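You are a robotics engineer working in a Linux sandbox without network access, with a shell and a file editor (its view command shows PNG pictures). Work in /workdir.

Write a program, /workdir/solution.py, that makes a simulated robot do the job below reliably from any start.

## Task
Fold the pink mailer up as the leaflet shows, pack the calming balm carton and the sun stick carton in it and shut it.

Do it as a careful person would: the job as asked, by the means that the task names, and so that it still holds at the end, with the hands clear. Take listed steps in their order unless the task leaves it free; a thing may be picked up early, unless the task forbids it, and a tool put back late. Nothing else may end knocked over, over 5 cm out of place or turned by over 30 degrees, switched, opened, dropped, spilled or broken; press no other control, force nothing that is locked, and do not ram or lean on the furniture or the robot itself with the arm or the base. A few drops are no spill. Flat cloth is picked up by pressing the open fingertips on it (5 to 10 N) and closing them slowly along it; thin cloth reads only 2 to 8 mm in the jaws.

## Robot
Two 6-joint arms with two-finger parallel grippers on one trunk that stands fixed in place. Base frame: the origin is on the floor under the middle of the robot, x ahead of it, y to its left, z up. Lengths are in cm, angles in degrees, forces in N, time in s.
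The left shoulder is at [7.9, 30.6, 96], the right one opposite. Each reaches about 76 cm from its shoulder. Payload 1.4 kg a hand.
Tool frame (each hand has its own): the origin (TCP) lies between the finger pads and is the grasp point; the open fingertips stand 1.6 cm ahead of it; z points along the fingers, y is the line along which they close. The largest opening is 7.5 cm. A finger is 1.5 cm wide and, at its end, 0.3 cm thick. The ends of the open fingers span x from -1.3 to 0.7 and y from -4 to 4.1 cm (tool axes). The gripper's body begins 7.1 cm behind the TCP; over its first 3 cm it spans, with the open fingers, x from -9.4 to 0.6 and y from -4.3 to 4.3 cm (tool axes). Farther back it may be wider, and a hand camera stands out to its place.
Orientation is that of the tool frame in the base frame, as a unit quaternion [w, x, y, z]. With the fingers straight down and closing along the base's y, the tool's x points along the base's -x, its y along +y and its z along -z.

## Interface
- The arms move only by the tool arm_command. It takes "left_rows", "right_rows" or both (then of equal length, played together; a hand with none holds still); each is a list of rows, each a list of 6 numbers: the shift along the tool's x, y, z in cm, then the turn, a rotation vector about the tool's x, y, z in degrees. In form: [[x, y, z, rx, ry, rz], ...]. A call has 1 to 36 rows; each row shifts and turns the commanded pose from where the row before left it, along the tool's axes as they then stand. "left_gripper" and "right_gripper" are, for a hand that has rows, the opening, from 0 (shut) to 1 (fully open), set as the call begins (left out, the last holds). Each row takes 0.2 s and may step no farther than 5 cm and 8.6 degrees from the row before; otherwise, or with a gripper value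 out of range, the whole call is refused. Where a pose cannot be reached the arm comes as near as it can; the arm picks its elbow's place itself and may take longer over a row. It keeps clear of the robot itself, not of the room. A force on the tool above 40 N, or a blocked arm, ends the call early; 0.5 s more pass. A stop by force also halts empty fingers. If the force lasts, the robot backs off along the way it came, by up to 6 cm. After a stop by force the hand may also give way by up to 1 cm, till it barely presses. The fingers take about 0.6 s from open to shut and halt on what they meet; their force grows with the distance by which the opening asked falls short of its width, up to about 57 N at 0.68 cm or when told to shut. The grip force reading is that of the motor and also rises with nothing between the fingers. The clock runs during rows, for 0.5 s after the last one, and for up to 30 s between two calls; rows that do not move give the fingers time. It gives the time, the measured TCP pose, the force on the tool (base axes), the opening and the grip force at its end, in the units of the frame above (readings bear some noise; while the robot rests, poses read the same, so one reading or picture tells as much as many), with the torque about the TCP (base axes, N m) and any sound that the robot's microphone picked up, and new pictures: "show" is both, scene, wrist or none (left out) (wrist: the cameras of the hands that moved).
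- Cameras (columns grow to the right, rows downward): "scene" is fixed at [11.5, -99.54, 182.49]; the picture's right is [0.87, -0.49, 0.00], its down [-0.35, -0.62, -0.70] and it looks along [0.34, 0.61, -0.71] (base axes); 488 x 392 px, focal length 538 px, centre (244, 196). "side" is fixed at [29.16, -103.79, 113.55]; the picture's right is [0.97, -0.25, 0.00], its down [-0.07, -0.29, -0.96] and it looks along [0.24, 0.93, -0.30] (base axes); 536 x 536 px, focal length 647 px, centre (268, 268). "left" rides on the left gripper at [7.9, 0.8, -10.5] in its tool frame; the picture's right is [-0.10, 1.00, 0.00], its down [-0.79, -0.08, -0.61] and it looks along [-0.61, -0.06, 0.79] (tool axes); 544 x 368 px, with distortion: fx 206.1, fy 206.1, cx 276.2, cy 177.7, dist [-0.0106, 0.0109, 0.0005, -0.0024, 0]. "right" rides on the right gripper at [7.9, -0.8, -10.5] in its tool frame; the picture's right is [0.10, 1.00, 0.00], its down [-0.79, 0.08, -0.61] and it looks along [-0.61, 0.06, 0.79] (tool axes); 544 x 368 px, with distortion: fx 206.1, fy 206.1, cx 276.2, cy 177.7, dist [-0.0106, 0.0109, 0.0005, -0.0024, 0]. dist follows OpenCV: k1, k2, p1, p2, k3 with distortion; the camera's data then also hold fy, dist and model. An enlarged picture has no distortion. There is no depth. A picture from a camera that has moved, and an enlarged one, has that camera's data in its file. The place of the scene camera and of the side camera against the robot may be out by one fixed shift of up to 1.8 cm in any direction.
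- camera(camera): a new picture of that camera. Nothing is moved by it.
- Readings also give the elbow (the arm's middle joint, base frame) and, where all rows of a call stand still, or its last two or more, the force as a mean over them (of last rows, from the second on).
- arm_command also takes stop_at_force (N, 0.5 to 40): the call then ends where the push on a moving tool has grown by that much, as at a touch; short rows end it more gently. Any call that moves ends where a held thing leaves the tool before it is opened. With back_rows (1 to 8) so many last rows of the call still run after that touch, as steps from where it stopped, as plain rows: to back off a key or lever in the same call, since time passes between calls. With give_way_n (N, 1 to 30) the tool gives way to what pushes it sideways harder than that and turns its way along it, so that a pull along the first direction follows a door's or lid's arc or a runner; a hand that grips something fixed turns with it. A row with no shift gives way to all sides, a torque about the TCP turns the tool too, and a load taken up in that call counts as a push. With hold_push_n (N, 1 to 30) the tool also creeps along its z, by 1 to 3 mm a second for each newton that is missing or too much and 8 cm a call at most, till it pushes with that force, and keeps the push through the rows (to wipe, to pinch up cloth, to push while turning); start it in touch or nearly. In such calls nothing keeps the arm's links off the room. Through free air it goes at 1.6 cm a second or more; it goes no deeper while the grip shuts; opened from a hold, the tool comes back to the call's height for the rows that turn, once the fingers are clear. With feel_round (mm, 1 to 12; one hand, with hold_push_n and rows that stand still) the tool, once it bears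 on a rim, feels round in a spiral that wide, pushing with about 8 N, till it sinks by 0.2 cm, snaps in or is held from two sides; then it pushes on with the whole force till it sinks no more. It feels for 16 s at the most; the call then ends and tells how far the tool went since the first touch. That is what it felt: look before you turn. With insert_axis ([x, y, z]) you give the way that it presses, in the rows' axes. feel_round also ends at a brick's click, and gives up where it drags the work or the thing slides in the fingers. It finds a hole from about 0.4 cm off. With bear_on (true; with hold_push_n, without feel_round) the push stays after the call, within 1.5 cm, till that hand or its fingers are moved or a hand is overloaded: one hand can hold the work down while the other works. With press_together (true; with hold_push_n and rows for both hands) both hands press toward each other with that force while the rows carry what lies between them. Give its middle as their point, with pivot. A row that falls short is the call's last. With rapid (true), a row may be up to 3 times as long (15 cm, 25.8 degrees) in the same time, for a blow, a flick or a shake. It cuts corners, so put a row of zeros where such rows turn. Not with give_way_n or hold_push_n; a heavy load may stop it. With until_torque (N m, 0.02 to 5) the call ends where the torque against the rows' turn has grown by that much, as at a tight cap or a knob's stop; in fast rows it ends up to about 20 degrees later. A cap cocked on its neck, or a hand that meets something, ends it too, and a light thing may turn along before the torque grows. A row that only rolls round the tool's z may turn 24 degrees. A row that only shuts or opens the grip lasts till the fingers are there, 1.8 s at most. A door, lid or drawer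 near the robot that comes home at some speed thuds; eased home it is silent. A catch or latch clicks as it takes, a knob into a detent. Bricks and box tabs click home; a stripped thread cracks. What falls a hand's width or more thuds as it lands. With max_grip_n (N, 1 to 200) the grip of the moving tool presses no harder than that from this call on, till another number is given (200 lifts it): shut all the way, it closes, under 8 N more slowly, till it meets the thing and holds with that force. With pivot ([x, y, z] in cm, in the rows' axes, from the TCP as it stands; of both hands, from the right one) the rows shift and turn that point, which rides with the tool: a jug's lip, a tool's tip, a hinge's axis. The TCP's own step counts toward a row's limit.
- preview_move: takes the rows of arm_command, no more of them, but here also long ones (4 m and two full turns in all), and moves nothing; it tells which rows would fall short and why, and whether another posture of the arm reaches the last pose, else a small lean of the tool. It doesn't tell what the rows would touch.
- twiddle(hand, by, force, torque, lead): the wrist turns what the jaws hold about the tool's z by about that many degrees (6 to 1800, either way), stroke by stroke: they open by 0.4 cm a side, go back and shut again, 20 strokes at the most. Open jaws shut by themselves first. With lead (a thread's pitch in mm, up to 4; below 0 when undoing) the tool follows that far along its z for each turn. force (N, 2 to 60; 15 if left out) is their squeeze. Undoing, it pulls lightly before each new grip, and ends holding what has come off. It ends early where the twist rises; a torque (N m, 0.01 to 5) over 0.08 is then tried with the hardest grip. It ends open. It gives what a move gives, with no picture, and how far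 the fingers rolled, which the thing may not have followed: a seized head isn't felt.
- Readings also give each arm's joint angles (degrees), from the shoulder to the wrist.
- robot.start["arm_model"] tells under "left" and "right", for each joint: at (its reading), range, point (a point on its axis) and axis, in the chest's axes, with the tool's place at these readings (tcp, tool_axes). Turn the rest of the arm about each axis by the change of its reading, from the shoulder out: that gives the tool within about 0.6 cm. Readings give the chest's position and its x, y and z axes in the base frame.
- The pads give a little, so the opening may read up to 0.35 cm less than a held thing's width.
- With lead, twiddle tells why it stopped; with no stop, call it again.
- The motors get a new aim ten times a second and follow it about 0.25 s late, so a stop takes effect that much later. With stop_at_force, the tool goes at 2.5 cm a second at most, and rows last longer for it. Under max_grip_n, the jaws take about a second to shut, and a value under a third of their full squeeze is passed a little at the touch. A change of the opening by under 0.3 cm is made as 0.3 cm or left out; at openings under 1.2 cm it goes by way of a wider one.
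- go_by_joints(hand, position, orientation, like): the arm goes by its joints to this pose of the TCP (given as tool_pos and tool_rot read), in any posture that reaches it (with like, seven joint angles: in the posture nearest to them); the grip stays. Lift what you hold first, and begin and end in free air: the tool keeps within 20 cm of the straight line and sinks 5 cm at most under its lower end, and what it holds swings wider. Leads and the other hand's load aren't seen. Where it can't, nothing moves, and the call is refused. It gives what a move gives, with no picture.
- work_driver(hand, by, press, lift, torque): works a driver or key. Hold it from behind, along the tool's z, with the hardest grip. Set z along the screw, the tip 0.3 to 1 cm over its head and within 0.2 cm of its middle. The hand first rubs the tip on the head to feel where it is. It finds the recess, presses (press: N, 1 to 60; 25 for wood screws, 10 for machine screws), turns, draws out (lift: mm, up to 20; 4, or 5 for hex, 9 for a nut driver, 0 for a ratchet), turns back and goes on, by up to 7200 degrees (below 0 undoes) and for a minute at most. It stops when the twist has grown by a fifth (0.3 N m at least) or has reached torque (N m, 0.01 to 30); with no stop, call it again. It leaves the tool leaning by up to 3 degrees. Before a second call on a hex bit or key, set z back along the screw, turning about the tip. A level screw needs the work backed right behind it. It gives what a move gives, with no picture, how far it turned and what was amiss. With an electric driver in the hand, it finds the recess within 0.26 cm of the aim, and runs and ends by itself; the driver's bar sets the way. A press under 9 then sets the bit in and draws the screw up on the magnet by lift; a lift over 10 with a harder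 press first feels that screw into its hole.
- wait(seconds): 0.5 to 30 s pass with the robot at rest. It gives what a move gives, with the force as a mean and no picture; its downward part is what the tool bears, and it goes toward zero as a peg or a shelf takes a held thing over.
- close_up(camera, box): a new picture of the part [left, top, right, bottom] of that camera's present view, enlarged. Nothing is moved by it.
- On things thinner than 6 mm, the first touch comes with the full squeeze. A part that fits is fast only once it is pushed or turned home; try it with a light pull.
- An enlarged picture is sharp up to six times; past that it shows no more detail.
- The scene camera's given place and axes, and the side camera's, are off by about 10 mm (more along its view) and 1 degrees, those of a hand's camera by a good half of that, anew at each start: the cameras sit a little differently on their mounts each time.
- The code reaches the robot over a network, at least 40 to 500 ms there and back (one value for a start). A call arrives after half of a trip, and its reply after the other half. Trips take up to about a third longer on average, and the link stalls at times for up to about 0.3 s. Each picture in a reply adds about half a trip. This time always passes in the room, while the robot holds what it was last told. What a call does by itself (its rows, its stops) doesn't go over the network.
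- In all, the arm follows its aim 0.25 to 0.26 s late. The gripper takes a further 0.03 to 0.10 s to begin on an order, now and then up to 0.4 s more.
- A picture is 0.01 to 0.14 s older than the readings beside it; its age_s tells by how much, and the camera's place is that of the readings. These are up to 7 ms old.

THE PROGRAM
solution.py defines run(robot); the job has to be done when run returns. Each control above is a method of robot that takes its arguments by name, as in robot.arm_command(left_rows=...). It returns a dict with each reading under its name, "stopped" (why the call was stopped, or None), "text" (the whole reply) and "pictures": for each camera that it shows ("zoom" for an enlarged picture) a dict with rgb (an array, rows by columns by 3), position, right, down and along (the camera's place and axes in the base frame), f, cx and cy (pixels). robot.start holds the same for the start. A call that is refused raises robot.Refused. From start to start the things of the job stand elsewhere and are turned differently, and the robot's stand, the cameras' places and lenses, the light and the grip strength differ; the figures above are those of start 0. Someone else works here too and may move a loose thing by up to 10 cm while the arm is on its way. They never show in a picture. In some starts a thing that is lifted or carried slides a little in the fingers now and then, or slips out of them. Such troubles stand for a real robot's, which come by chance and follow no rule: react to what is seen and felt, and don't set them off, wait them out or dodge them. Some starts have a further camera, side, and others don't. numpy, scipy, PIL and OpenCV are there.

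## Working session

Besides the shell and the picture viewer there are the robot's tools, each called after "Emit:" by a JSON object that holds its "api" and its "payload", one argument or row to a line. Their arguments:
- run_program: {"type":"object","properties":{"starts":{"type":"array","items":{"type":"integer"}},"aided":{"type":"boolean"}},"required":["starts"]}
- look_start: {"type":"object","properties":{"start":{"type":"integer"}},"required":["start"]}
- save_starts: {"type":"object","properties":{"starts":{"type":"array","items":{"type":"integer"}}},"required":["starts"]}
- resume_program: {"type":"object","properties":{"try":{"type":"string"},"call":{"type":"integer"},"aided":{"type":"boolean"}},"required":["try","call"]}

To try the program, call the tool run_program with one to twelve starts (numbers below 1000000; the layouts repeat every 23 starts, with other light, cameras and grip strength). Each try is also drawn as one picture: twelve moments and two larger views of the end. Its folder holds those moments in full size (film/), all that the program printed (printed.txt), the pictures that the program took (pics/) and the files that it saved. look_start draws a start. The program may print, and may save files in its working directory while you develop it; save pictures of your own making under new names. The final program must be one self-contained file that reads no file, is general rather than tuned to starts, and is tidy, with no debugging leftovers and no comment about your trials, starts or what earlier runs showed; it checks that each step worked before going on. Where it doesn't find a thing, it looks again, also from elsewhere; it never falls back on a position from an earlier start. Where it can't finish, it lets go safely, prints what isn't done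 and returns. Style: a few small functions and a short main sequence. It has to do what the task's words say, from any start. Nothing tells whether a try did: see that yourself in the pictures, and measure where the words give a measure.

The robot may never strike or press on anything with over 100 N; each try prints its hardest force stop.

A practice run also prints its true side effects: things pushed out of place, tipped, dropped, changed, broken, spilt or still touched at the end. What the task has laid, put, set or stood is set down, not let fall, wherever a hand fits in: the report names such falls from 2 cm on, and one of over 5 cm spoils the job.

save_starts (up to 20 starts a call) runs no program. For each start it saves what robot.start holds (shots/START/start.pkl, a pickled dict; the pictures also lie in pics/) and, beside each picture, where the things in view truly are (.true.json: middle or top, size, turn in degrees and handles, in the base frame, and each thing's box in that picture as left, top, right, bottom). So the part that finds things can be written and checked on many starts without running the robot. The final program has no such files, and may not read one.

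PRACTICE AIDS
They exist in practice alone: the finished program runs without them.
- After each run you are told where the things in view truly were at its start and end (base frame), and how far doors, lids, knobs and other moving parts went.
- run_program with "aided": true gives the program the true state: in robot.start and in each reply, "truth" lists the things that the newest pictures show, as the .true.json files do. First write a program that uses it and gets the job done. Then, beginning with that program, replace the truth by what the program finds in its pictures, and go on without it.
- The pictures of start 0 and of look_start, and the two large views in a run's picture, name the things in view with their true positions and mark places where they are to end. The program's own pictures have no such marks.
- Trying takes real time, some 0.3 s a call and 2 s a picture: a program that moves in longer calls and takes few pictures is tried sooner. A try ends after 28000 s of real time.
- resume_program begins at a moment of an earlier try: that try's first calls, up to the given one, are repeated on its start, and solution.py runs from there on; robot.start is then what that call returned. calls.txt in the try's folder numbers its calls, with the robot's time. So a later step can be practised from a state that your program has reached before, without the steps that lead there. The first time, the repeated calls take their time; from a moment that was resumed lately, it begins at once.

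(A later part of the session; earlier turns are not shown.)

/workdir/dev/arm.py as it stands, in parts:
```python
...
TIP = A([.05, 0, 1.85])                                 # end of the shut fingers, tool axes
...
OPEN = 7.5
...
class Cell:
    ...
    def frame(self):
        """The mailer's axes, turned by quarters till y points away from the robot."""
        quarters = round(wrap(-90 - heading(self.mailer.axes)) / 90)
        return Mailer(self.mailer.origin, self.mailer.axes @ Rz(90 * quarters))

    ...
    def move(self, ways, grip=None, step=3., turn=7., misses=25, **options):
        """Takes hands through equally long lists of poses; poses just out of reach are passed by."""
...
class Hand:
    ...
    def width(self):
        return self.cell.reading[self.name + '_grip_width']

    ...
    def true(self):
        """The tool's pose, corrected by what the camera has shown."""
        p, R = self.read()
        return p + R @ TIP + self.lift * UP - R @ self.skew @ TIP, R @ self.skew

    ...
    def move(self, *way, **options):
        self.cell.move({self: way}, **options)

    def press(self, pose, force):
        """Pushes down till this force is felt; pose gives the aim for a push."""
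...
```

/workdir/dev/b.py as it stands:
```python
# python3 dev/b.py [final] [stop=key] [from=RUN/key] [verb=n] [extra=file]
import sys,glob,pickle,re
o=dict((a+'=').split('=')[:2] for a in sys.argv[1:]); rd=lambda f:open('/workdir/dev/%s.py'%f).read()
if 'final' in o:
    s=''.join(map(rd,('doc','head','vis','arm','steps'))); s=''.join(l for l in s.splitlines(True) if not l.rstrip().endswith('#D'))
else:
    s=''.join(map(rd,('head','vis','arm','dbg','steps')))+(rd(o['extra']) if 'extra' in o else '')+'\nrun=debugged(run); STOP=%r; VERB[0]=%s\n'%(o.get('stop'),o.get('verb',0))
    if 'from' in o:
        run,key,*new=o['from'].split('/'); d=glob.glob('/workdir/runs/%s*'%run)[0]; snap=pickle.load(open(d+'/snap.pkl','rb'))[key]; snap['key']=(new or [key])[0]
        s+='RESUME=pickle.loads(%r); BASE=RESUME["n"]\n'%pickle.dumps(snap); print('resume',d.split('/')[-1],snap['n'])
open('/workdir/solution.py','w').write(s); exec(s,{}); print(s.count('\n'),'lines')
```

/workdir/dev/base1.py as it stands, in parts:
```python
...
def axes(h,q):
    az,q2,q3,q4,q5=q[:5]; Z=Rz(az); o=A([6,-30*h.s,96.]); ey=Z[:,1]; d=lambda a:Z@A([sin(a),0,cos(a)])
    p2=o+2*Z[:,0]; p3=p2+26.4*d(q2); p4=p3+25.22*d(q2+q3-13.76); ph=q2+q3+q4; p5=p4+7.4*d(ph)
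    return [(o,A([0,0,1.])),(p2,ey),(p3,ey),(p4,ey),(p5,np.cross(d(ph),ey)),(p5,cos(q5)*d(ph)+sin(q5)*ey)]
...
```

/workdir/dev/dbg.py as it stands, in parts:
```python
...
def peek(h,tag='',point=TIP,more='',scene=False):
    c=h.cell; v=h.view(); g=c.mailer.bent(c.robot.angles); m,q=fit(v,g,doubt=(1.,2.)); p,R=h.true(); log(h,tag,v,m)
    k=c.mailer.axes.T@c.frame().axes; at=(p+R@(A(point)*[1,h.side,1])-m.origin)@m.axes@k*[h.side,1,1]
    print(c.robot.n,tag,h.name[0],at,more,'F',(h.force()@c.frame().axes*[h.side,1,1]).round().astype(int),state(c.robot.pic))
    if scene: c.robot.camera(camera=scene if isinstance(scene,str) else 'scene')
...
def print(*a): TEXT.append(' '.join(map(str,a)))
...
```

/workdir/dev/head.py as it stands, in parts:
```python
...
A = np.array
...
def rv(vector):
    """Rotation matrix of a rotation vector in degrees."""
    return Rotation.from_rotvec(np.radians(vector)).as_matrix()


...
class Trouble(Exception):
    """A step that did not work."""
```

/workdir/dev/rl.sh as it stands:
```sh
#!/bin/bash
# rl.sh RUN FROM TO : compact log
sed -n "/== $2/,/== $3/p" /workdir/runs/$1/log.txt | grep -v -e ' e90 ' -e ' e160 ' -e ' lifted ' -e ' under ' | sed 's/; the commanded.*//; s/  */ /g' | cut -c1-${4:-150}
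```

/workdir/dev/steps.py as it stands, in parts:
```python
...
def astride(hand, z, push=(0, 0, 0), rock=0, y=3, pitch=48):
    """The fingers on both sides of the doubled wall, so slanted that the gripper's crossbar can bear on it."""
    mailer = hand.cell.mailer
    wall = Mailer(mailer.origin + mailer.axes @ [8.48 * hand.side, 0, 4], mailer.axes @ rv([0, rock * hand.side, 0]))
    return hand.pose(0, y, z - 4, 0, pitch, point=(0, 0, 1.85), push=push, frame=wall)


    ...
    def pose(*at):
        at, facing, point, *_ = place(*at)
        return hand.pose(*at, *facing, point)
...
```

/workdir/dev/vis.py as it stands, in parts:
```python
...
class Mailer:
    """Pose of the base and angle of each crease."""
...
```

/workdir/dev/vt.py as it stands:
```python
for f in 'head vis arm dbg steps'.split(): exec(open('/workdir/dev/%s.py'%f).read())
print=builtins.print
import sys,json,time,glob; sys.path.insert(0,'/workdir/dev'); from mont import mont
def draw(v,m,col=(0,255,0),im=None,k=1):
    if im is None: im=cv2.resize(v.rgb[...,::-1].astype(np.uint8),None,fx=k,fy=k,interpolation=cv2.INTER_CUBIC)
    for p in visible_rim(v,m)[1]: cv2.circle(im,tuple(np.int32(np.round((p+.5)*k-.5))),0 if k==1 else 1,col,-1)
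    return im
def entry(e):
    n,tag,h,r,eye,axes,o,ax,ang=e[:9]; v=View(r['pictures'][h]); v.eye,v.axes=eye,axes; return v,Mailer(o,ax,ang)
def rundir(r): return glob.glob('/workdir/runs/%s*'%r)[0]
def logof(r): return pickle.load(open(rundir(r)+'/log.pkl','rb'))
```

```bash
cd /workdir; dev/rl.sh 089_start58 close_side.1 pack.1 170
```

```text
== close_side.1 193 t299
== hold.1 193 t299
195 hold l q0.91 d0.5,1 lBE~-60 # B=88
 gauge F 75(74) L -33(-33)
202 held l [ 2.8 -5.6 4.9] F [ 1 -2 11] # M41.2,0.0 y-91 t0 F=90 B=86 rBE=-43
== fold_ears.1 202 t315
 gauge B 85(86) L -30(-33) rBE -46(-43) rFE -1(-1)
212 see_side r q0.91 d0.1,0 lBE~-60 # rBE=83
 gauge B 81(82) L -31(-33) rBE 84(83) rFE -1(-1)
220 see_side r q0.92 d0.0,0 lBE~-60 # rFE=89
 gauge B 81(82) L -31(-33) rBE 84(83) rFE 90(89)
== raise_side.1 220 t346
231 raise_side r q0.83 d1.6,1 lBE~-60 # rBE=87 rO=76
 gauge rO 79(76) rW 7(5)
== roll_side.1 231 t360
== latch_side.1 244 t375
249 pinched r [9.1 2.3 3. ] 0.91 F [ 1 0 -2] # M41.2,1.3 y-88 t0 rBE=90 rO=90 rW=68 rI=112
267 rocked r [9. 2.7 2. ] (1.23, 11) F [ 9 -7 20] # M41.8,2.0 y-88 t0 F=91 B=91 lBE=-9
269 seated r [7.8 3.4 1.4] F [ 4 0 15] # rW=74 rI=92
274 pinched r [8.5 2.1 2.9] 0.88 F [-2 0 -2] # M41.7,1.8 y-89 t0 rW=65 rI=115
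 !! 276 pinch_side stopped in row 3 (right hand): the held thing left the tool
293 rocked r [8.3 3.6 1.5] (1.15, 12) F [ 6 -7 22] # M42.4,2.7 y-87 t0 lBE=-5
295 seated r [7.3 3.6 1.5] F [ 3 0 16] # rW=75 rI=90
300 pinched r [8.5 1.5 2.8] 0.94 F [-1 0 1] # M42.2,2.5 y-88 t0 rW=65 rI=115
 !! 303 right_back_wall stopped in row 2 (right hand): the held thing left the tool
 !! 318 press_side stopped in row 2 (right hand): the force on the tool passed its limit at 56 N (the readings are from []
 !! 319 latch_side stopped in row 2 (right hand): the held thing left the tool
323 pinched r [8.5 1.9 2.4] 0.94 F [-1 0 0] # M41.9,1.8 y-90 t1 F=88
 !! 325 pinch_side stopped in row 4 (right hand): the held thing left the tool
 !! 339 press_side stopped in row 3 (right hand): the force on the tool passed its limit at 42 N (the readings are from []
 !! 340 latch_side stopped in row 2 (right hand): the held thing left the tool
close_side: the side wall is not locked
 FAILED [('close_side', 1167)]
347 t=585 F=74 B=89 L=-32 T=24 rFE=89 rBE=86 rO=51 rW=43 rI=70 # M41.5,1.2 y-89 t0 F=
== hold.1+ 357 t595
 gauge F 78(74) L -33(-32)
366 held l [ 3. -5.6 4.6] F [ 3 -3 9] # M41.5,0.1 y-90 t0 F=90 B=86 rBE=84
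== raise_side.1+ 366 t612
== roll_side.1+ 367 t616
== latch_side.1+ 379 t629
384 pinched r [8.6 2.3 3.4] 0.91 F [ 0 1 -1] # rBE=90 rO=90 rW=66 rI=114
402 rocked r [8.5 3.8 1.8] (1.23, 11) F [ 7 -8 21] # M41.8,0.4 y-88 t0 B=91
404 seated r [7.6 3.5 1.2] F [ 4 1 14] # rW=70 rI=107
409 pinched r [8.5 1.8 2.8] 0.84 F [-1 0 -3] # M41.7,0.2 y-89 t0 rW=65 rI=115
 !! 411 pinch_side stopped in row 2 (right hand): the held thing left the tool
428 rocked r [8.4 3.7 1.3] (1.23, 12) F [ 7 -8 20] # M42.3,0.6 y-88 t0 rW=69 rI=111
430 seated r [7.2 3.6 1.2] F [ 1 -1 13] # rW=80 rI=86
435 pinched r [8.4 1.1 2.9] 0.88 F [0 0 0] # M42.2,0.4 y-89 t0 rW=68 rI=112
 !! 437 pinch_side stopped in row 3 (right hand): the held thing left the tool
454 rocked r [8.4 3.5 1.4] (1.23, 12) F [ 7 -8 21] # M42.5,0.7 y-88 t0 rW=76 rI=104
 !! 455 press_side stopped in row 2 (right hand): the force on the tool passed its limit at 40 N (the readings are from []
 ~ 455 heard: click, click
 choose [335.3 299.7]
461 choose r q0.70 d2.5,2 # M42.6,0.6 y-89 t0 rW=85 rI=94
== close_side.2 462 t793
== hold.2 462 t793
 gauge F 89(89) L -30(-32)
471 held r [ 3.3 -5.5 4.1] F [ 2 -1 12] # M40.2,-0.4 y-90 t0 
== fold_ears.2 471 t809
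 gauge B 93(91) L -33(-32) lBE -5(-5) lFE -1(-1)
481 see_side l q0.90 d0.3,0 # lBE=88
 gauge B 93(91) L -33(-32) lBE 90(88) lFE -1(-1)
489 see_side l q0.86 d0.1,0 # lFE=88
 gauge B 93(91) L -33(-32) lBE 90(88) lFE 84(88)
== raise_side.2 489 t839
500 raise_side l q0.75 d1.3,0 # M40.0,-1.4 y-91 t0 lO=83 lI=2
 gauge lO 81(83) lW 5(3)
== roll_side.2 500 t853
== latch_side.2 511 t865
516 pinched l [8.1 2.2 3.5] 2.06 F [ 2 -1 0] # M40.3,-1.3 y-92 t0 lBE=90 lO=90 lW=98 lI=63
520 pinched l [8.8 2.5 3.8] 0.88 F [1 1 0] # lW=70 lI=110
 !! 522 pinch_side stopped in row 2 (left hand): the held thing left the tool
 !! 524 press stopped in row 8 (left hand): the held thing left the tool
 ~ 524 heard: click, click
526 rocked l [8.7 3.5 2.3] (0.88, 12) F [ 4 -6 25] # M40.7,-1.4 y-91 t0 lFE=90 lW=80 lI=100
 !! 528 press_side stopped in row 1 (left hand): the force on the tool passed its limit at 40 N (the readings are from []
 choose [270.8 250. ]
534 choose l q0.66 d1.5,1 # M40.9,-1.5 y-92 t0 lW=91 lI=88
== pack.1 535 t904
```

```bash
cd /workdir; cat dev/lv.py; ls runs/089_start45/ runs/089_start45/pics | tail -22; tail -42 runs/089_start45/calls.txt | cut -c1-200
```

```text
# python3 dev/lv.py [+] RUN:n ... -> m0.png
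exec(open('/workdir/dev/vt.py').read())
ims=[]
for a in sys.argv[1:]:
    if ':' not in a: continue
    r,n=a.split(':')
    for e in logof(r):
        if str(e[0]) in n.split(','):
            v,m=entry(e); im=draw(v,m) if '+' in sys.argv else v.rgb[...,::-1].astype(np.uint8).copy(); cv2.putText(im,'%d %s'%e[:2],(4,16),0,.6,(0,255,255),2); ims.append(im)
mont(ims,'/workdir/m0.png',min(3,len(ims)),.8 if len(ims)>2 else 1)
657_left.json
657_left.png
658_right.json
658_right.png
666_left.json
666_left.png
667_right.json
667_right.png
669_left.json
669_left.png
670_right.json
670_right.png
671_right.json
671_right.png
673_left.json
673_left.png
674_scene.json
674_scene.png
675_left.json
675_left.png
676_right.json
676_right.png
583 960.1 s camera
584 961.8 s arm_command
585 962.6 s arm_command
586 963.6 s arm_command
587 964.6 s arm_command
588 965.4 s arm_command
589 966.2 s arm_command
590 967.0 s arm_command
591 967.8 s arm_command
592 969.1 s arm_command
593 969.9 s arm_command
594 971.5 s arm_command
595 972.3 s arm_command
596 973.5 s arm_command
597 974.4 s arm_command
598 976.2 s arm_command
599 976.4 s camera
600 979.5 s arm_command
601 981.9 s arm_command
602 985.9 s arm_command
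603 986.0 s camera
604 986.8 s camera
605 986.9 s camera
606 987.1 s camera
607 987.9 s arm_command
608 989.4 s arm_command
609 990.8 s arm_command
610 992.1 s arm_command
611 993.5 s arm_command
612 995.7 s arm_command
613 996.7 s arm_command
614 996.8 s camera
615 997.1 s camera
616 999.2 s arm_command
617 999.3 s camera
618 999.7 s camera
619 1000.0 s camera
620 1003.1 s arm_command
621 1003.2 s camera
622 1004.3 s camera
623 1004.4 s camera
624 1004.6 s camera
```

```bash
cd /workdir; python3 dev/lv.py + 089_start45:579,583,599,603; for s in 44 53 58 63 66; do echo S$s; dev/rl.sh 089_start$s shut_lid.1 xxx 170 | grep -v gauge; done
```

```text
S44
== shut_lid.1 552 t1067
565 steer_tuck r q0.74 d0.7,1 # L=33 T=76
 radius 3.1643813406403103
568 steer_tuck r q0.75 d0.7,0 # M41.4,-0.3 y-88 t0 L=44 T=92
 radius 3.1097648272793714
584 off r [ 0.5 -4.9 7.8] F [0 1 0] # M40.9,-0.9 y-89 t0 L=92 T=88
597 t=1140 lG=96 rG=96 lFE=90 rFE=90 lBE=90 rBE=90 lO=90 lW=83 lI=97 rO=90 rW=93 rI=86 
The mailer is packed and shut.
S53
== shut_lid.1 476 t775
488 steer_tuck r q0.94 d0.3,1 # B=91 L=37 T=68
 radius 3.2671348327053042
491 steer_tuck r q0.88 d0.6,0 # L=42 T=97
 radius 3.6952181171578817
505 off r [ 0.1 -3.1 7.8] F [ 0 0 -2] # M40.1,-0.9 y-92 t0 L=89 T=90
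515 see_top r q0.92 d0.1,0 # L=92 T=88
519 t=835 lG=95 rG=95 lFE=90 rFE=90 lBE=90 rBE=90 lO=90 lW=93 lI=87 rO=90 rW=85 rI=94 
The mailer is packed and shut.
S58
== shut_lid.1 683 t1199
695 steer_tuck r q0.89 d0.3,1 # B=91 L=34 T=69
 radius 3.149792703637594
699 steer_tuck r q0.85 d0.3,0 # M40.7,-0.6 y-90 t0 L=44 T=91
 radius 3.167096591838204
714 off r [ 1.2 -5.5 8.1] F [-1 2 -1] # M40.8,-0.3 y-91 t0 L=92 T=88
728 t=1265 lG=96 rG=96 lFE=90 rFE=90 lBE=90 rBE=90 lO=90 lW=91 lI=88 rO=90 rW=85 rI=95 
The mailer is packed and shut.
S63
== shut_lid.1 524 t854
537 steer_tuck r q0.96 d0.9,1 # B=91 L=38 T=65
 radius 3.252229476148925
540 steer_tuck r q0.86 d0.7,0 # M41.5,-0.5 y-92 t0 L=44 T=92
 radius 3.1692302414677878
555 off r [ 0.8 -5.3 7.7] F [ 0 0 -1] # L=92 T=88
568 t=914 L=92 lG=95 rG=95 lFE=90 rFE=90 lBE=90 rBE=90 lO=90 lW=89 lI=91 rO=90 rW=92 rI=87 
The mailer is packed and shut.
S66
== shut_lid.1 507 t891
520 steer_tuck r q0.87 d0.6,1 # L=33 T=77
 radius 2.977801616825114
523 steer_tuck r q0.82 d0.2,0 # L=42 T=101
 radius 2.8218890090172453
538 off r [ 1.2 -4.5 7.4] F [-1 0 -1] # M40.1,-1.2 y-90 t0 B=91 L=90 T=90 lG=94 rG=94
552 t=958 lG=94 rG=94 lFE=90 rFE=90 lBE=90 rBE=90 lO=90 lW=91 lI=89 rO=90 rW=84 rI=95 
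The mailer is packed and shut.
```

View /workdir/m0.png

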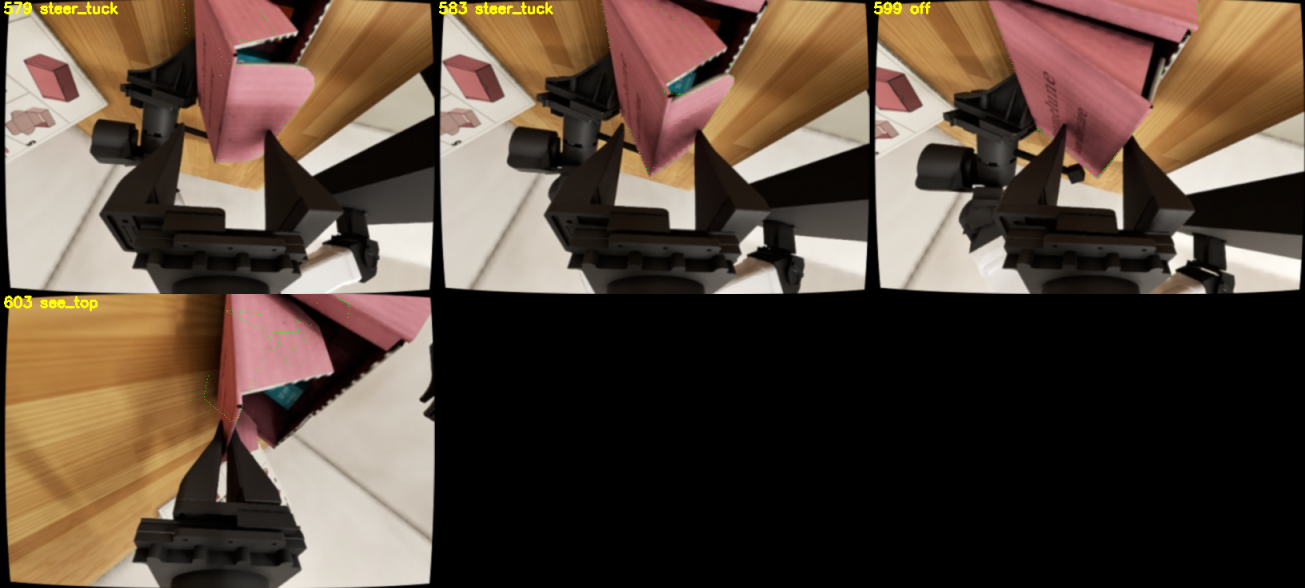

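```bash
cd /workdir; for d in runs/085* runs/086* runs/089*; do echo "-- $d"; sed -n '/== latch_side/,/== \(close_side\|pack\)/p' $d/log.txt | grep -e rocked -e seated -e heard -e 'passed its' -e '== latch' -e ' choose [lr]' | sed 's/stopped in row/row/; s/(right hand)//; s/(left hand)//; s/the force on the tool passed its limit at//; s/(the readings.*//; s/M[0-9.,-]* y[-0-9]* t[0-9]*//; s/  */ /g' | cut -c1-110; done
```

```text
-- runs/085_start28
== latch_side.1 263 t462
 ~ 281 heard: click, click
-- runs/086_start33
== latch_side.1 231 t334
259 rocked r [8.4 3.5 1.3] (1.35, 12) F [10 -9 21] # F=88 B=91 lBE=-12 rW=67 rI=113
261 seated r [7.4 3.2 1.4] F [ 1 -1 15] # rW=74 rI=95
285 rocked r [8.2 3.5 1.5] (1.35, 12) F [ 7 -9 22] # rW=77 rI=103
 !! 286 press_side row 2 : 41 N 
 ~ 286 heard: click, click
292 choose r q0.63 d2.1,4 lBE~-46 B~82 # rW=89 rI=90
== latch_side.2 345 t524
 ~ 358 heard: click, click
360 rocked l [9.7 3.1 1.1] (0.99, 14) F [ 6 -6 27] # lBE=90 lW=86 lI=94
362 seated l [8.9 3.4 1.1] F [ 5 -3 24] # lW=95 lI=86
368 choose l q0.87 d0.5,1 # 
-- runs/086_start34
== latch_side.1 267 t358
 ~ 287 heard: click, click
288 rocked r [8.3 2.8 1.2] (1.01, 16) F [ 5 -9 29] # F=90 B=91 rFE=90 lBE=-13 rW=80 rI=100
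290 seated r [8. 2.8 1.3] F [ 2 -5 25] # rW=95 rI=86
296 choose r q0.63 d1.4,2 B~82 lBE~-60 
== latch_side.2 344 t487
 ~ 360 heard: click, click
361 rocked l [7.6 4.3 2.8] (1.21, 8) F [ 4 -6 16] # lW=81 lI=99
363 seated l [8. 2.9 0.9] F [ 5 1 13] # lW=92 lI=88
369 choose l q0.85 d2.0,2 # 
-- runs/086_start36
== latch_side.1 272 t393
 ~ 293 heard: click, click
294 rocked r [9.4 2.7 1.7] (1.19, 12) F [ 5 -9 26] # F=90 B=91 lBE=-12 rW=83 rI=98
296 seated r [8.1 2.4 1.7] F [ 3 -4 22] # rW=93 rI=87
302 choose r q0.60 d1.2,2 lBE~-57 B~81 
== latch_side.2 352 t529
 ~ 365 heard: click, click
366 rocked l [8.5 3. 2.4] (0.99, 12) F [ 6 -9 24] # lBE=90 lW=80 lI=101
368 seated l [8.4 2.2 1.2] F [ 6 -1 19] # lW=94 lI=86
-- runs/086_start37
-- runs/086_start38
== latch_side.1 242 t397
269 rocked r [8.5 4.2 2.2] (1.32, 12) F [ 8 -10 24] # F=89 B=91 rW=66 rI=114
 ~ 270 heard: click, click
271 seated r [7.7 3.2 1.4] F [ 2 3 14] # lBE=-13 rW=90 rI=90
277 choose r q0.48 d1.3,2 lBE~-60 B~81 
== latch_side.2 328 t549
 ~ 341 heard: click, click
342 rocked l [9.6 2.2 2.8] (0.96, 9) F [ 4 -12 25] # lW=80 lI=101
 !! 343 press_side row 2 : 52 N 
349 choose l q0.87 d1.6,1 # lW=93 lI=86
-- runs/086_start39
== latch_side.1 247 t358
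270 rocked r [7.7 4.3 2.1] (1.29, 11) F [ 5 -7 24] # B=91
272 seated r [6.9 4.6 2.2] F [ 2 0 16] # rW=74 rI=94
 ~ 293 heard: click, click
294 rocked r [8.6 2.9 1.6] (1.27, 12) F [ 4 -11 28] # F=88 rW=80 rI=100
296 seated r [7. 3.5 1.5] F [ 2 -5 22] # rW=89 rI=91
302 choose r q0.52 d1.5,2 lBE~-40 B~80 # rW=91 rI=88
== latch_side.2 363 t552
 ~ 376 heard: click, click
379 rocked l [9.6 2.6 0.4] (0.98, 16) F [ 8 -7 30] # lW=91 lI=90
 !! 381 press_side row 13 : 45 N 
387 choose l q0.91 d1.8,3 # lW=93 lI=86
-- runs/089_start37
== latch_side.1 261 t409
== latch_side.1+ 318 t491
-- runs/089_start41
== latch_side.1 213 t392
236 rocked r [8.7 2.6 2.2] (1.29, 12) F [ 10 -11 24] # F=90 B=91 lBE=-14 rW=66 rI=114
238 seated r [7.5 3.1 1.3] F [ 4 -2 18] # rW=70 rI=108
261 rocked r [8.5 3.4 1.8] (1.25, 12) F [ 9 -12 25] # rW=66 rI=114
 !! 262 press_side row 2 : 40 N 
285 rocked r [8.9 2.5 1. ] (1.25, 12) F [ 6 -11 26] # rW=75 rI=105
 ~ 286 heard: click, click
287 seated r [7.9 1.3 1.5] F [ 3 -4 19] # rW=87 rI=93
-- runs/089_start44
== latch_side.1 273 t477
296 rocked r [8.7 3.5 2.1] (1.39, 11) F [ 8 -9 20] # F=90 B=91 lBE=-12 rW=66 rI=114
298 seated r [8.1 2.7 1.8] F [ 5 -1 16] # rW=70 rI=106
 ~ 317 heard: click, click
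319 rocked r [8.6 2.5 1.5] (0.98, 16) F [ 3 -10 31] # rW=92 rI=88
322 seated r [7.9 2.5 1.4] F [ 2 -2 15] # rW=94 rI=86
== latch_side.2 379 t693
 ~ 393 heard: click, click
394 rocked l [8.7 3.2 2.3] (1.03, 11) F [ 2 0 14] # lW=82 lI=98
397 seated l [7.8 3. 1.2] F [3 2 7] # lI=97
-- runs/089_start45
== latch_side.1 242 t357
267 rocked r [ 9. 3. -0.4] (1.39, 16) F [ 5 -5 24] # F=90 B=91 lBE=-14 rW=73 rI=107
 ~ 268 heard: click, click
269 seated r [ 8. 3.1 -0.4] F [ 1 2 17] # rW=84 rI=97
== latch_side.2 326 t497
343 rocked l [8.7 3.5 2.4] (0.9, 12) F [ 7 -7 26] # lFE=90 lBE=90 lW=78 lI=103
 !! 344 press_side row 2 : 49 N 
 ~ 344 heard: click, click
350 choose l q0.91 d1.2,0 # lW=94 lI=86
-- runs/089_start53
== latch_side.1 219 t320
 ~ 243 heard: click, click
244 rocked r [8.7 3.2 1.7] (1.01, 10) F [ 6 -4 20] # F=88 B=91 lBE=-10 rW=82 rI=99
247 seated r [7.7 3.2 1.6] F [ 5 -1 11] # rW=86 rI=94
== latch_side.2 305 t457
 ~ 317 heard: click, click
319 rocked l [9.3 2.9 1.7] (0.97, 12) F [ 4 -6 28] # lW=92 lI=88
322 seated l [8.8 3. 1.7] F [ 7 -2 13] # lW=94 lI=86
328 choose l q0.67 d1.4,1 # 
-- runs/089_start58
== latch_side.1 244 t375
267 rocked r [9. 2.7 2. ] (1.23, 11) F [ 9 -7 20] # F=91 B=91 lBE=-9
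269 seated r [7.8 3.4 1.4] F [ 4 0 15] # rW=74 rI=92
293 rocked r [8.3 3.6 1.5] (1.15, 12) F [ 6 -7 22] # lBE=-5
295 seated r [7.3 3.6 1.5] F [ 3 0 16] # rW=75 rI=90
 !! 318 press_side row 2 : 56 N 
 !! 339 press_side row 3 : 42 N 
== latch_side.1+ 379 t629
402 rocked r [8.5 3.8 1.8] (1.23, 11) F [ 7 -8 21] # B=91
404 seated r [7.6 3.5 1.2] F [ 4 1 14] # rW=70 rI=107
428 rocked r [8.4 3.7 1.3] (1.23, 12) F [ 7 -8 20] # rW=69 rI=111
430 seated r [7.2 3.6 1.2] F [ 1 -1 13] # rW=80 rI=86
454 rocked r [8.4 3.5 1.4] (1.23, 12) F [ 7 -8 21] # rW=76 rI=104
 !! 455 press_side row 2 : 40 N 
 ~ 455 heard: click, click
461 choose r q0.70 d2.5,2 # rW=85 rI=94
== latch_side.2 511 t865
 ~ 524 heard: click, click
526 rocked l [8.7 3.5 2.3] (0.88, 12) F [ 4 -6 25] # lFE=90 lW=80 lI=100
 !! 528 press_side row 1 : 40 N 
534 choose l q0.66 d1.5,1 # lW=91 lI=88
-- runs/089_start63
== latch_side.1 231 t330
 ~ 252 heard: click, click
253 rocked r [8.7 2.7 1.3] (1.01, 14) F [ 3 -7 28] # F=91 B=91 lBE=-11 rW=93 rI=88
256 seated r [8. 2.6 1.5] F [ 4 0 12] 
== latch_side.2 311 t462
 ~ 325 heard: click, click
326 rocked l [8.3 3.4 2.4] (1.08, 10) F [ 4 -6 18] # lW=82 lI=99
329 seated l [7.7 2.3 1.1] F [3 2 6] # lW=89 lI=90
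-- runs/089_start66
== latch_side.1 237 t380
261 rocked r [8.6 3.1 0.8] (1.54, 14) F [ 8 -9 26] # F=88 B=91 lBE=-11 rW=75 rI=106
 ~ 262 heard: click, click
263 seated r [8.1 3.1 1.4] F [ 2 -3 19] # rW=86 rI=95
269 choose r q0.82 d1.0,2 # L=-32
== latch_side.2 320 t524
337 rocked l [10.1 3.2 2. ] (1.23, 12) F [ 7 -8 25] # lI=110
339 seated l [8.8 3.4 2. ] F [ 3 -2 20] 
 ~ 348 heard: click, click
351 rocked l [9.5 3. 1.5] (0.94, 13) F [ 5 -7 29] # lW=91 lI=90
354 seated l [8. 2.7 1.5] F [ 6 -1 12] # lBE=90
```

```bash
cd /workdir; cat dev/ed.py; cat dev/x0.py
cat > dev/x1.py <<'E'
MAXFAIL=1
BAR = (.6, 0, -7.1)
def pk(hand,tag):
    m=A(hand.cell.reading[hand.name+'_moment'])@hand.cell.frame().axes
    R=hand.cell.frame().axes.T@hand.true()[1]
    peek(hand,tag,BAR,'w%.2f g%.0f M%s pitch%.0f roll%.0f'%(hand.width(),hand.cell.reading[hand.name+'_finger_force'],m,np.degrees(np.arctan2(R[1,2],-R[2,2])),np.degrees(np.arcsin(R[2,1]))))
def bearing(hand, push, pitch, rock=0):
    mailer = hand.cell.mailer
    wall = Mailer(mailer.origin + mailer.axes @ [8.48 * hand.side, 0, 4], mailer.axes @ rv([0, rock * hand.side, 0]))
    return hand.pose(0, -4, 2.7, 0, pitch, point=BAR, push=push, frame=wall)
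def press_side(hand, force):
    pk(hand,'before')
    push = hand.press(lambda push: bearing(hand, push, 47), force)
    pk(hand,'pressed %.0f'%push)
    for pitch,rock in ((50,0),(54,0),(54,-4),(48,-4),(54,-8)):
        if not hand.cell.clicks:
            hand.move(bearing(hand, (0, 0, -push), pitch, rock), turn=2)
            pk(hand,'p%d r%d'%(pitch,rock))
    hand.move(*[bearing(hand, (-inward, 0, -push), 50, -4) for inward in (0, 0, 3)], grip=2.4, step=.4)
    pk(hand, 'seated')
    raise Halt
E
python3 dev/b.py from=089_start58/latch_side.1 extra=x1 verb=1 stop=close_side.2
```

```text
def rep(f,a,b):
    p='/workdir/dev/%s.py'%f; s=open(p).read(); assert s.count(a)==1,(s.count(a),a); open(p,'w').write(s.replace(a,b))
def fn(f,name,new):
    import re
    p='/workdir/dev/%s.py'%f; s=open(p).read(); m=re.search(r'^def %s\(.*?(?=\n\n\n|\Z)'%name,s,re.S|re.M); open(p,'w').write(s[:m.start()]+new.strip('\n')+s[m.end():])
MAXFAIL=1
resume 089_start58 244
1446 lines
```

Emit:
{"api": "resume_program", "payload": {
  "try": "089_start58",
  "call": 244,
  "aided": true
}}

```text
start 58: the program ran to its end; ended at 430 s after 35 calls; force stops 0; side effects: care box front is still touched; care box right side is still touched; care box right inner is still touched; care box right roll is still touched; picture: runs/090_start58/film.png
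truly, at the start (base frame, cm): pink mailer middle [35.8, 9.5, 74.1], turned -95.0 degrees; calming balm carton middle [51.1, 34.7, 74.9], turned -69.0 degrees; pink mailer inside top [36.2, 9.5, 74.3], turned -95.0 degrees; sun stick carton middle [46.0, -22.2, 74.9], turned 49.0 degrees; pink mailer left inner wall middle [37.5, 28.4, 74.1], turned to 0.0 degrees (shut 90.0, open 0.0); pink mailer left wall top middle [37.2, 25.0, 74.1], turned to 0.0 degrees (shut 90.0, open 0.0); pink mailer left front ear middle [28.1, 21.3, 74.1], turned to -0.0 degrees (shut 90.0, open 0.0); pink mailer left outer wall middle [36.9, 21.5, 74.1], turned to -0.0 degrees (shut 90.0, open 0.0); pink mailer right inner wall middle [34.1, -9.3, 74.1], turned to 0.0 degrees (shut 90.0, open 0.0)
truly, at the end (base frame, cm): pink mailer middle [42.0, 2.4, 74.1], turned -88.0 degrees; calming balm carton middle [44.0, 46.7, 74.9], turned -92.0 degrees; pink mailer inside top [42.4, 2.4, 74.3], turned -88.0 degrees; sun stick carton middle [44.2, -47.0, 74.9], turned 88.0 degrees; pink mailer right inner wall middle [42.3, -5.0, 77.7], turned to 89.3 degrees (shut 90.0, open 0.0); pink mailer right outer wall middle [42.4, -6.5, 77.3], turned to 88.7 degrees (shut 90.0, open 0.0); pink mailer right back ear middle [45.5, -6.0, 77.1], turned to 89.5 degrees (shut 90.0, open 0.0); pink mailer right wall top middle [42.4, -6.2, 80.6], turned to 74.2 degrees (shut 90.0, open 0.0); pink mailer right front ear middle [39.2, -6.2, 77.2], turned to 89.4 degrees (shut 90.0, open 0.0); pink mailer front wall middle [36.4, 2.2, 77.3], turned to 89.8 degrees (shut 90.0, open 0.0); pink mailer left front ear middle [35.9, 13.2, 77.2], turned to -1.0 degrees (shut 90.0, open 0.0); pink mailer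 back wall middle [47.6, 2.6, 77.3], turned to 91.3 degrees (shut 90.0, open 0.0); pink mailer left outer wall middle [41.6, 14.4, 74.2], turned to 0.0 degrees (shut 90.0, open 0.0); pink mailer right lid wing middle [50.8, -7.3, 85.2], turned to 0.1 degrees (shut 90.0, open 0.0); pink mailer left wall top middle [41.4, 17.9, 74.2], turned to 0.0 degrees (shut 90.0, open 0.0); pink mailer lid middle [50.4, 2.7, 85.2], turned to -32.5 degrees (shut 90.0, open 0.0)
truly, parts that move: pink mailer left inner wall turns from 90 (shut) to 0 (open) degrees: 0 at the start, 0 to 0 on the way, -0 at the end; pink mailer left wall top turns from 90 (shut) to 0 (open) degrees: 0 at the start, 0 to 0.1 on the way, 0 at the end; pink mailer left front ear turns from 90 (shut) to 0 (open) degrees: -0 at the start, -1 to -0 on the way, -1 at the end; pink mailer left outer wall turns from 90 (shut) to 0 (open) degrees: -0 at the start, -0 to 0.4 on the way, 0 at the end; pink mailer right inner wall turns from 90 (shut) to 0 (open) degrees: 0 at the start, 0 to 117.5 on the way, 89.3 at the end; pink mailer front wall turns from 90 (shut) to 0 (open) degrees: 0 at the start, 0 to 134.8 on the way, 89.8 at the end; pink mailer right wall top turns from 90 (shut) to 0 (open) degrees: 0 at the start, 0 to 74.2 on the way, 74.2 at the end; pink mailer left back ear turns from 90 (shut) to 0 (open) degrees: 0 at the start, -77.8 to 6.3 on the way, -8.5 at the end
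== latch_side.1 244 t375
249 pinched r [9.1 2.3 3. ] 0.91 F [ 0  0 -1] # M41.2,1.3 y-88 t0 rBE=90 rO=90 rW=68 rI=112
  !! 251 pinch_side stopped in row 2 (right hand): the held thing left the tool; the commanded pose is now the measured  []
263 before r [ 8.6 -4.6  8.2] w0.84 g56 M[-0.4 -0.4 -0.1] pitch48 roll-1 F [ 0 -1  3] # M41.4,2.0 y-89 t1 F=90 B=91 lBE=-8 rW=63 rI=117
   press 14 27
267 pressed 14 r [ 8.5 -4.3  7.5] w0.84 g56 M[-0.1  0.1  0.3] pitch48 roll-3 F [  5 -12  27] # M41.5,2.1 y-89 t0 
269 p50 r0 r [ 8.6 -4.5  7.5] w0.84 g56 M[-0.3  0.1  0.3] pitch51 roll-3 F [  4 -12  27] 
271 p54 r0 r [ 8.4 -4.4  6.9] w0.84 g56 M[-1.   0.3  0.6] pitch54 roll-3 F [  6 -12  27] 
273 p54 r-4 r [ 8.5 -4.9  7.4] w0.88 g56 M[-0.7  1.   0.7] pitch54 roll-4 F [  6 -10  26] # M41.6,2.2 y-88 t0 
275 p48 r-4 r [ 7.9 -3.6  7.1] w0.88 g56 M[0.5 0.6 0.8] pitch52 roll-4 F [  6 -11  21] # rW=64 rI=115
277 p54 r-8 r [ 7.8 -3.7  6.9] w0.91 g56 M[-1.1  1.5  0.7] pitch54 roll-6 F [ 7 -9 24] 
279 seated r [ 7.3 -3.6  6.9] w2.42 g1 M[-0.7 -0.2 -0.3] pitch52 roll-3 F [ 0 -2 15] # rW=74 rI=89
```

```bash
cd /workdir; cat > dev/x2.py <<'E'
MAXFAIL=1
def wg(hand,tag): print(hand.cell.robot.n,tag,'w%.2f g%.1f'%(hand.width(),hand.cell.reading[hand.name+'_finger_force']),hand.cell.reading['stopped'] and 'STOP')
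def raw(hand,grip,n=4,**o):
    if grip is not None: o[hand.name+'_gripper']=grip/OPEN
    hand.cell.reading=hand.cell.robot.arm_command(**{hand.name+'_rows':[[0]*6]*n},**o); wg(hand,'%s %s'%(grip,o.get('max_grip_n','')))
def pinch_side(hand):
    hand.move(astride(hand, 2.6), grip=3.2, step=1, max_grip_n=200)
    hand.move(*[hand.aim] * 5, grip=0, max_grip_n=12); wg(hand,'pinch')
    hand.move(astride(hand, 3.4), astride(hand, 3.2), step=1, turn=2); wg(hand,'up')
    for rep in range(2):
        hand.move(astride(hand, 2.1), step=.5, grip=1.3, max_grip_n=200); wg(hand,'1.3')
        raw(hand,.88); raw(hand,None); raw(hand,.88); raw(hand,None,10)
        peek(hand,'s')
    raw(hand,1.3,6); raw(hand,.95,6); raw(hand,None)
    raw(hand,1.5,6); raw(hand,.95,6); raw(hand,None)
    raw(hand,1.5,6); raw(hand,.88,1); raw(hand,None)
    raw(hand,1.5,6); raw(hand,.7,6); raw(hand,None)
    raw(hand,1.5,6); raw(hand,1.05,6); raw(hand,None);peek(hand,'s')
    raw(hand,1.5,6); raw(hand,0,6,max_grip_n=4); raw(hand,None);peek(hand,'s')
    raw(hand,1.5,6); raw(hand,.88,6,max_grip_n=6); raw(hand,None);peek(hand,'s')
    raise Halt
E
python3 dev/b.py from=089_start58/latch_side.1 extra=x2 verb=1 stop=close_side.2
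```

```text
resume 089_start58 244
1446 lines
```

Emit:
{"api": "resume_program", "payload": {
  "try": "089_start58",
  "call": 244,
  "aided": true
}}

```text
start 58: the program ran to its end; ended at 439 s after 40 calls; force stops 0; side effects: care box front is still touched; care box right side is still touched; care box right inner is still touched; picture: runs/091_start58/film.png
truly, at the start (base frame, cm): pink mailer middle [35.8, 9.5, 74.1], turned -95.0 degrees; calming balm carton middle [51.1, 34.7, 74.9], turned -69.0 degrees; pink mailer inside top [36.2, 9.5, 74.3], turned -95.0 degrees; sun stick carton middle [46.0, -22.2, 74.9], turned 49.0 degrees; pink mailer left inner wall middle [37.5, 28.4, 74.1], turned to 0.0 degrees (shut 90.0, open 0.0); pink mailer left wall top middle [37.2, 25.0, 74.1], turned to 0.0 degrees (shut 90.0, open 0.0); pink mailer left front ear middle [28.1, 21.3, 74.1], turned to -0.0 degrees (shut 90.0, open 0.0); pink mailer left outer wall middle [36.9, 21.5, 74.1], turned to -0.0 degrees (shut 90.0, open 0.0); pink mailer right inner wall middle [34.1, -9.3, 74.1], turned to 0.0 degrees (shut 90.0, open 0.0)
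truly, at the end (base frame, cm): pink mailer middle [41.3, 1.2, 74.1], turned -89.0 degrees; calming balm carton middle [44.0, 46.7, 74.9], turned -92.0 degrees; pink mailer inside top [41.7, 1.2, 74.3], turned -89.0 degrees; sun stick carton middle [44.2, -47.0, 74.9], turned 88.0 degrees; pink mailer right inner wall middle [41.5, -7.0, 77.7], turned to 119.0 degrees (shut 90.0, open 0.0); pink mailer right outer wall middle [41.6, -7.6, 77.3], turned to 90.4 degrees (shut 90.0, open 0.0); pink mailer right back ear middle [45.1, -7.2, 77.5], turned to 89.9 degrees (shut 90.0, open 0.0); pink mailer front wall middle [35.8, 1.1, 77.3], turned to 91.4 degrees (shut 90.0, open 0.0); pink mailer right wall top middle [41.5, -7.3, 80.6], turned to 60.6 degrees (shut 90.0, open 0.0); pink mailer right front ear middle [38.5, -7.4, 77.1], turned to 89.9 degrees (shut 90.0, open 0.0); pink mailer left front ear middle [35.5, 12.0, 77.2], turned to -1.0 degrees (shut 90.0, open 0.0); pink mailer back wall middle [47.4, 1.3, 77.3], turned to 82.4 degrees (shut 90.0, open 0.0); pink mailer right lid wing middle [51.6, -8.6, 84.6], turned to 0.1 degrees (shut 90.0, open 0.0); pink mailer left outer wall middle [41.1, 13.2, 74.2], turned to 0.0 degrees (shut 90.0, open 0.0); pink mailer lid middle [51.4, 1.4, 84.6], turned to -32.7 degrees (shut 90.0, open 0.0); pink mailer left wall top middle [41.0, 16.7, 74.2], turned to 0.0 degrees (shut 90.0, open 0.0)
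truly, parts that move: pink mailer left inner wall turns from 90 (shut) to 0 (open) degrees: 0 at the start, 0 to 0 on the way, 0 at the end; pink mailer left wall top turns from 90 (shut) to 0 (open) degrees: 0 at the start, 0 to 0 on the way, 0 at the end; pink mailer left front ear turns from 90 (shut) to 0 (open) degrees: -0 at the start, -1 to -0 on the way, -1 at the end; pink mailer left outer wall turns from 90 (shut) to 0 (open) degrees: -0 at the start, -0 to -0 on the way, 0 at the end; pink mailer right inner wall turns from 90 (shut) to 0 (open) degrees: 0 at the start, 0 to 119 on the way, 119 at the end; pink mailer right front ear turns from 90 (shut) to 0 (open) degrees: 89.6 at the start, 89.4 to 90 on the way, 89.9 at the end; pink mailer right outer wall turns from 90 (shut) to 0 (open) degrees: 90 at the start, 88.1 to 90.4 on the way, 90.4 at the end; pink mailer front wall turns from 90 (shut) to 0 (open) degrees: 91.4 at the start, 91.3 to 91.4 on the way, 91.4 at the end
== latch_side.1 244 t375
247 pinch w0.91 g10.1 None
248 up w0.91 g10.0 None
249 1.3 w1.29 g0.7 None
250 0.88  w0.88 g16.7 None
251 None  w0.88 g16.7 None
252 0.88  w0.88 g16.7 None
253 None  w0.88 g16.7 None
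254 s r [9.1 2.8 2.3]  F [ 2 -2  4] # M41.3,1.3 y-88 t0 rBE=90 rO=90 rW=64 rI=116
255 1.3 w1.29 g0.5 None
256 0.88  w0.91 g6.6 None
257 None  w0.91 g6.7 None
258 0.88  w0.91 g6.8 None
259 None  w0.91 g6.6 None
260 s r [9.1 2.8 2.3]  F [0 0 0] 
261 1.3  w1.29 g0.1 None
262 0.95  w0.84 g48.6 None
263 None  w0.84 g48.9 None
264 1.5  w1.54 g0.4 None
265 0.95  w0.94 g2.9 None
266 None  w0.94 g2.8 None
267 1.5  w1.54 g0.7 None
268 0.88  w0.91 g2.8 None
269 None  w0.91 g2.8 None
270 1.5  w1.54 g0.7 None
271 0.7  w0.84 g36.2 None
272 None  w0.84 g36.6 None
273 1.5  w1.54 g0.3 None
274 1.05  w1.08 g1.6 None
275 None  w1.08 g1.6 None
276 s r [9.3 2.8 2.5]  F [ 0 -1  2] # M41.3,1.2 y-89 t0 rW=60
277 1.5  w1.47 g0.2 None
278 0 4 w0.91 g3.9 None
279 None  w0.91 g4.5 None
280 s r [9.4 2.8 2.5]  F [-1  1  0] # rI=119
281 1.5  w1.50 g0.9 None
282 0.88 6 w0.84 g54.1 None
283 None  w0.80 g54.3 None
284 s r [9.4 2.8 2.5]  F [1 0 0]
```

```bash
cd /workdir
cat >> dev/x1.py <<'E'
def pinch_side(hand):
    for rock, squeeze in ((0, 12), (-8, 30), (-10, 30), (-12, 40), (-12, 40)):
        hand.move(astride(hand, 2.6, rock=rock), grip=3.2, step=1, max_grip_n=200)
        hand.move(*[hand.aim] * 5, grip=0, max_grip_n=squeeze)
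        hand.move(astride(hand, 3.4, rock=-rock / 3), astride(hand, 3.2), step=1, turn=2)
        pk(hand, 'pinched')  #D
        if hand.width() < 1.15:
            hand.move(astride(hand, 2.1), step=.5, grip=1.5, max_grip_n=200)
            hand.move(*[hand.aim] * 6, grip=0, max_grip_n=4)
            return pk(hand,'eased')
    raise Trouble('the side wall does not close up')
E
python3 dev/b.py from=089_start58/latch_side.1 extra=x1 verb=1 stop=close_side.2
```

```text
resume 089_start58 244
1457 lines
```

Emit:
{"api": "resume_program", "payload": {
  "try": "089_start58",
  "call": 244,
  "aided": true
}}

```text
start 58: the program ran to its end; ended at 480 s after 62 calls; force stops 1, the hardest at 42 N; side effects: care box front is still touched; care box right side is still touched; care box right inner is still touched; care box right roll is still touched; picture: runs/092_start58/film.png
truly, at the start (base frame, cm): pink mailer middle [35.8, 9.5, 74.1], turned -95.0 degrees; calming balm carton middle [51.1, 34.7, 74.9], turned -69.0 degrees; pink mailer inside top [36.2, 9.5, 74.3], turned -95.0 degrees; sun stick carton middle [46.0, -22.2, 74.9], turned 49.0 degrees; pink mailer left inner wall middle [37.5, 28.4, 74.1], turned to 0.0 degrees (shut 90.0, open 0.0); pink mailer left wall top middle [37.2, 25.0, 74.1], turned to 0.0 degrees (shut 90.0, open 0.0); pink mailer left front ear middle [28.1, 21.3, 74.1], turned to -0.0 degrees (shut 90.0, open 0.0); pink mailer left outer wall middle [36.9, 21.5, 74.1], turned to -0.0 degrees (shut 90.0, open 0.0); pink mailer right inner wall middle [34.1, -9.3, 74.1], turned to 0.0 degrees (shut 90.0, open 0.0)
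truly, at the end (base frame, cm): pink mailer middle [41.0, 1.8, 74.1], turned -88.0 degrees; calming balm carton middle [44.0, 46.7, 74.9], turned -92.0 degrees; pink mailer inside top [41.4, 1.8, 74.3], turned -88.0 degrees; sun stick carton middle [44.2, -47.0, 74.9], turned 88.0 degrees; pink mailer right back ear middle [44.3, -6.6, 77.1], turned to 89.5 degrees (shut 90.0, open 0.0); pink mailer right inner wall middle [41.2, -5.7, 77.7], turned to 91.5 degrees (shut 90.0, open 0.0); pink mailer right outer wall middle [41.3, -7.1, 77.3], turned to 89.1 degrees (shut 90.0, open 0.0); pink mailer right wall top middle [41.3, -6.8, 80.6], turned to 74.1 degrees (shut 90.0, open 0.0); pink mailer right front ear middle [38.2, -6.8, 77.1], turned to 89.5 degrees (shut 90.0, open 0.0); pink mailer front wall middle [35.5, 1.7, 77.3], turned to 91.3 degrees (shut 90.0, open 0.0); pink mailer left front ear middle [35.1, 12.6, 77.2], turned to -1.0 degrees (shut 90.0, open 0.0); pink mailer back wall middle [46.6, 1.9, 77.3], turned to 91.3 degrees (shut 90.0, open 0.0); pink mailer left outer wall middle [40.7, 13.8, 74.2], turned to 0.0 degrees (shut 90.0, open 0.0); pink mailer right lid wing middle [49.6, -8.0, 85.2], turned to 0.1 degrees (shut 90.0, open 0.0); pink mailer lid middle [49.3, 2.0, 85.2], turned to -31.4 degrees (shut 90.0, open 0.0); pink mailer left back ear middle [46.7, 12.9, 77.2], turned to -8.6 degrees (shut 90.0, open 0.0)
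truly, parts that move: pink mailer left inner wall turns from 90 (shut) to 0 (open) degrees: 0 at the start, 0 to 0 on the way, -0 at the end; pink mailer left wall top turns from 90 (shut) to 0 (open) degrees: 0 at the start, 0 to 0 on the way, -0 at the end; pink mailer left front ear turns from 90 (shut) to 0 (open) degrees: -0 at the start, -1 to -0 on the way, -1 at the end; pink mailer left outer wall turns from 90 (shut) to 0 (open) degrees: -0 at the start, -0.1 to 0.3 on the way, 0 at the end; pink mailer right inner wall turns from 90 (shut) to 0 (open) degrees: 0 at the start, 0 to 118.1 on the way, 91.5 at the end; pink mailer right front ear turns from 90 (shut) to 0 (open) degrees: 89.6 at the start, 89.4 to 89.9 on the way, 89.5 at the end; pink mailer right outer wall turns from 90 (shut) to 0 (open) degrees: 90 at the start, 88.1 to 90.4 on the way, 89.1 at the end; pink mailer front wall turns from 90 (shut) to 0 (open) degrees: 91.4 at the start, 89.6 to 91.4 on the way, 91.3 at the end
== latch_side.1 244 t375
249 pinched r [ 9.3 -4.7  8.2] w0.91 g10 M[ 0.1 -0.1  0.1] pitch47 roll-2 F [ 1  0 -1] # M41.3,1.3 y-88 t0 rBE=90 rO=90 rW=68 rI=112
252 eased r [ 9.1 -4.4  7.7] w0.88 g21 M[ 0.  -0.1  0.1] pitch48 roll-2 F [ 1 -1  1] # rW=64 rI=116
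263 before r [ 8.8 -4.7  8.1] w0.88 g20 M[-0.1 -0.3  0. ] pitch48 roll-1 F [ 1 -1  1] # M41.4,1.6 y-89 t0 F=90 B=91 L=-31 rW=62 rI=118
   press 17 27
268 pressed 17 r [ 8.6 -4.1  7.2] w0.88 g21 M[-0.5  0.2  0.3] pitch48 roll-4 F [ 5 -9 27] # rW=66 rI=114
270 p50 r0 r [ 8.6 -4.1  6.9] w0.88 g21 M[-2.7 -0.3 -0.6] pitch48 roll-3 F [ 0 -6 32] # rW=68 rI=112
  !! 271 press_side stopped in row 2 (right hand): the force on the tool passed its limit at 42 N (the readings are from []
276 pinched r [ 8.8 -4.1  7.3] w0.88 g13 M[ 0.1 -0.1 -0. ] pitch47 roll-1 F [1 0 0] # M41.1,1.5 y-90 t0 rW=62 rI=118
279 eased r [ 8.6 -4.1  7.3] w0.91 g6 M[ 0.1 -0.1  0. ] pitch48 roll-1 F [0 0 0] 
290 before r [ 8.6 -4.1  7.2] w0.94 g7 M[-0.  -0.1  0. ] pitch48 roll-1 F [1 1 0] # M41.0,1.8 y-89 t0 
   press 14 28
294 pressed 14 r [ 9.  -4.4  6.9] w0.94 g7 M[-1.1  0.5  0.6] pitch46 roll-3 F [ 8 -9 28] # rW=69 rI=111
296 p50 r0 r [ 9.5 -4.5  7.1] w0.94 g7 M[-1.5  0.5  0.4] pitch48 roll-3 F [  7 -10  31] 
298 p54 r0 r [ 8.8 -4.3  6.4] w0.94 g7 M[-1.6  0.4  0.3] pitch52 roll-3 F [ 5 -9 30] 
300 p54 r-4 r [ 8.6 -4.3  6.7] w1.15 g6 M[-1.3  0.5  0.5] pitch53 roll-7 F [  6 -10  28] 
302 p48 r-4 r [ 8.5 -4.   7.3] w1.19 g5 M[-1.1  0.4  0.3] pitch50 roll-7 F [ 4 -9 27] 
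304 p54 r-8 r [ 8.3 -4.   6.8] w1.40 g7 M[-1.4  0.4  0.3] pitch54 roll-11 F [ 3 -9 28] 
306 seated r [ 7.8 -3.9  6.8] w2.45 g3 M[-1.  0. -0.] pitch52 roll-6 F [ 3 -6 24] # M41.0,1.8 y-88 t0 rW=74 rI=92
```

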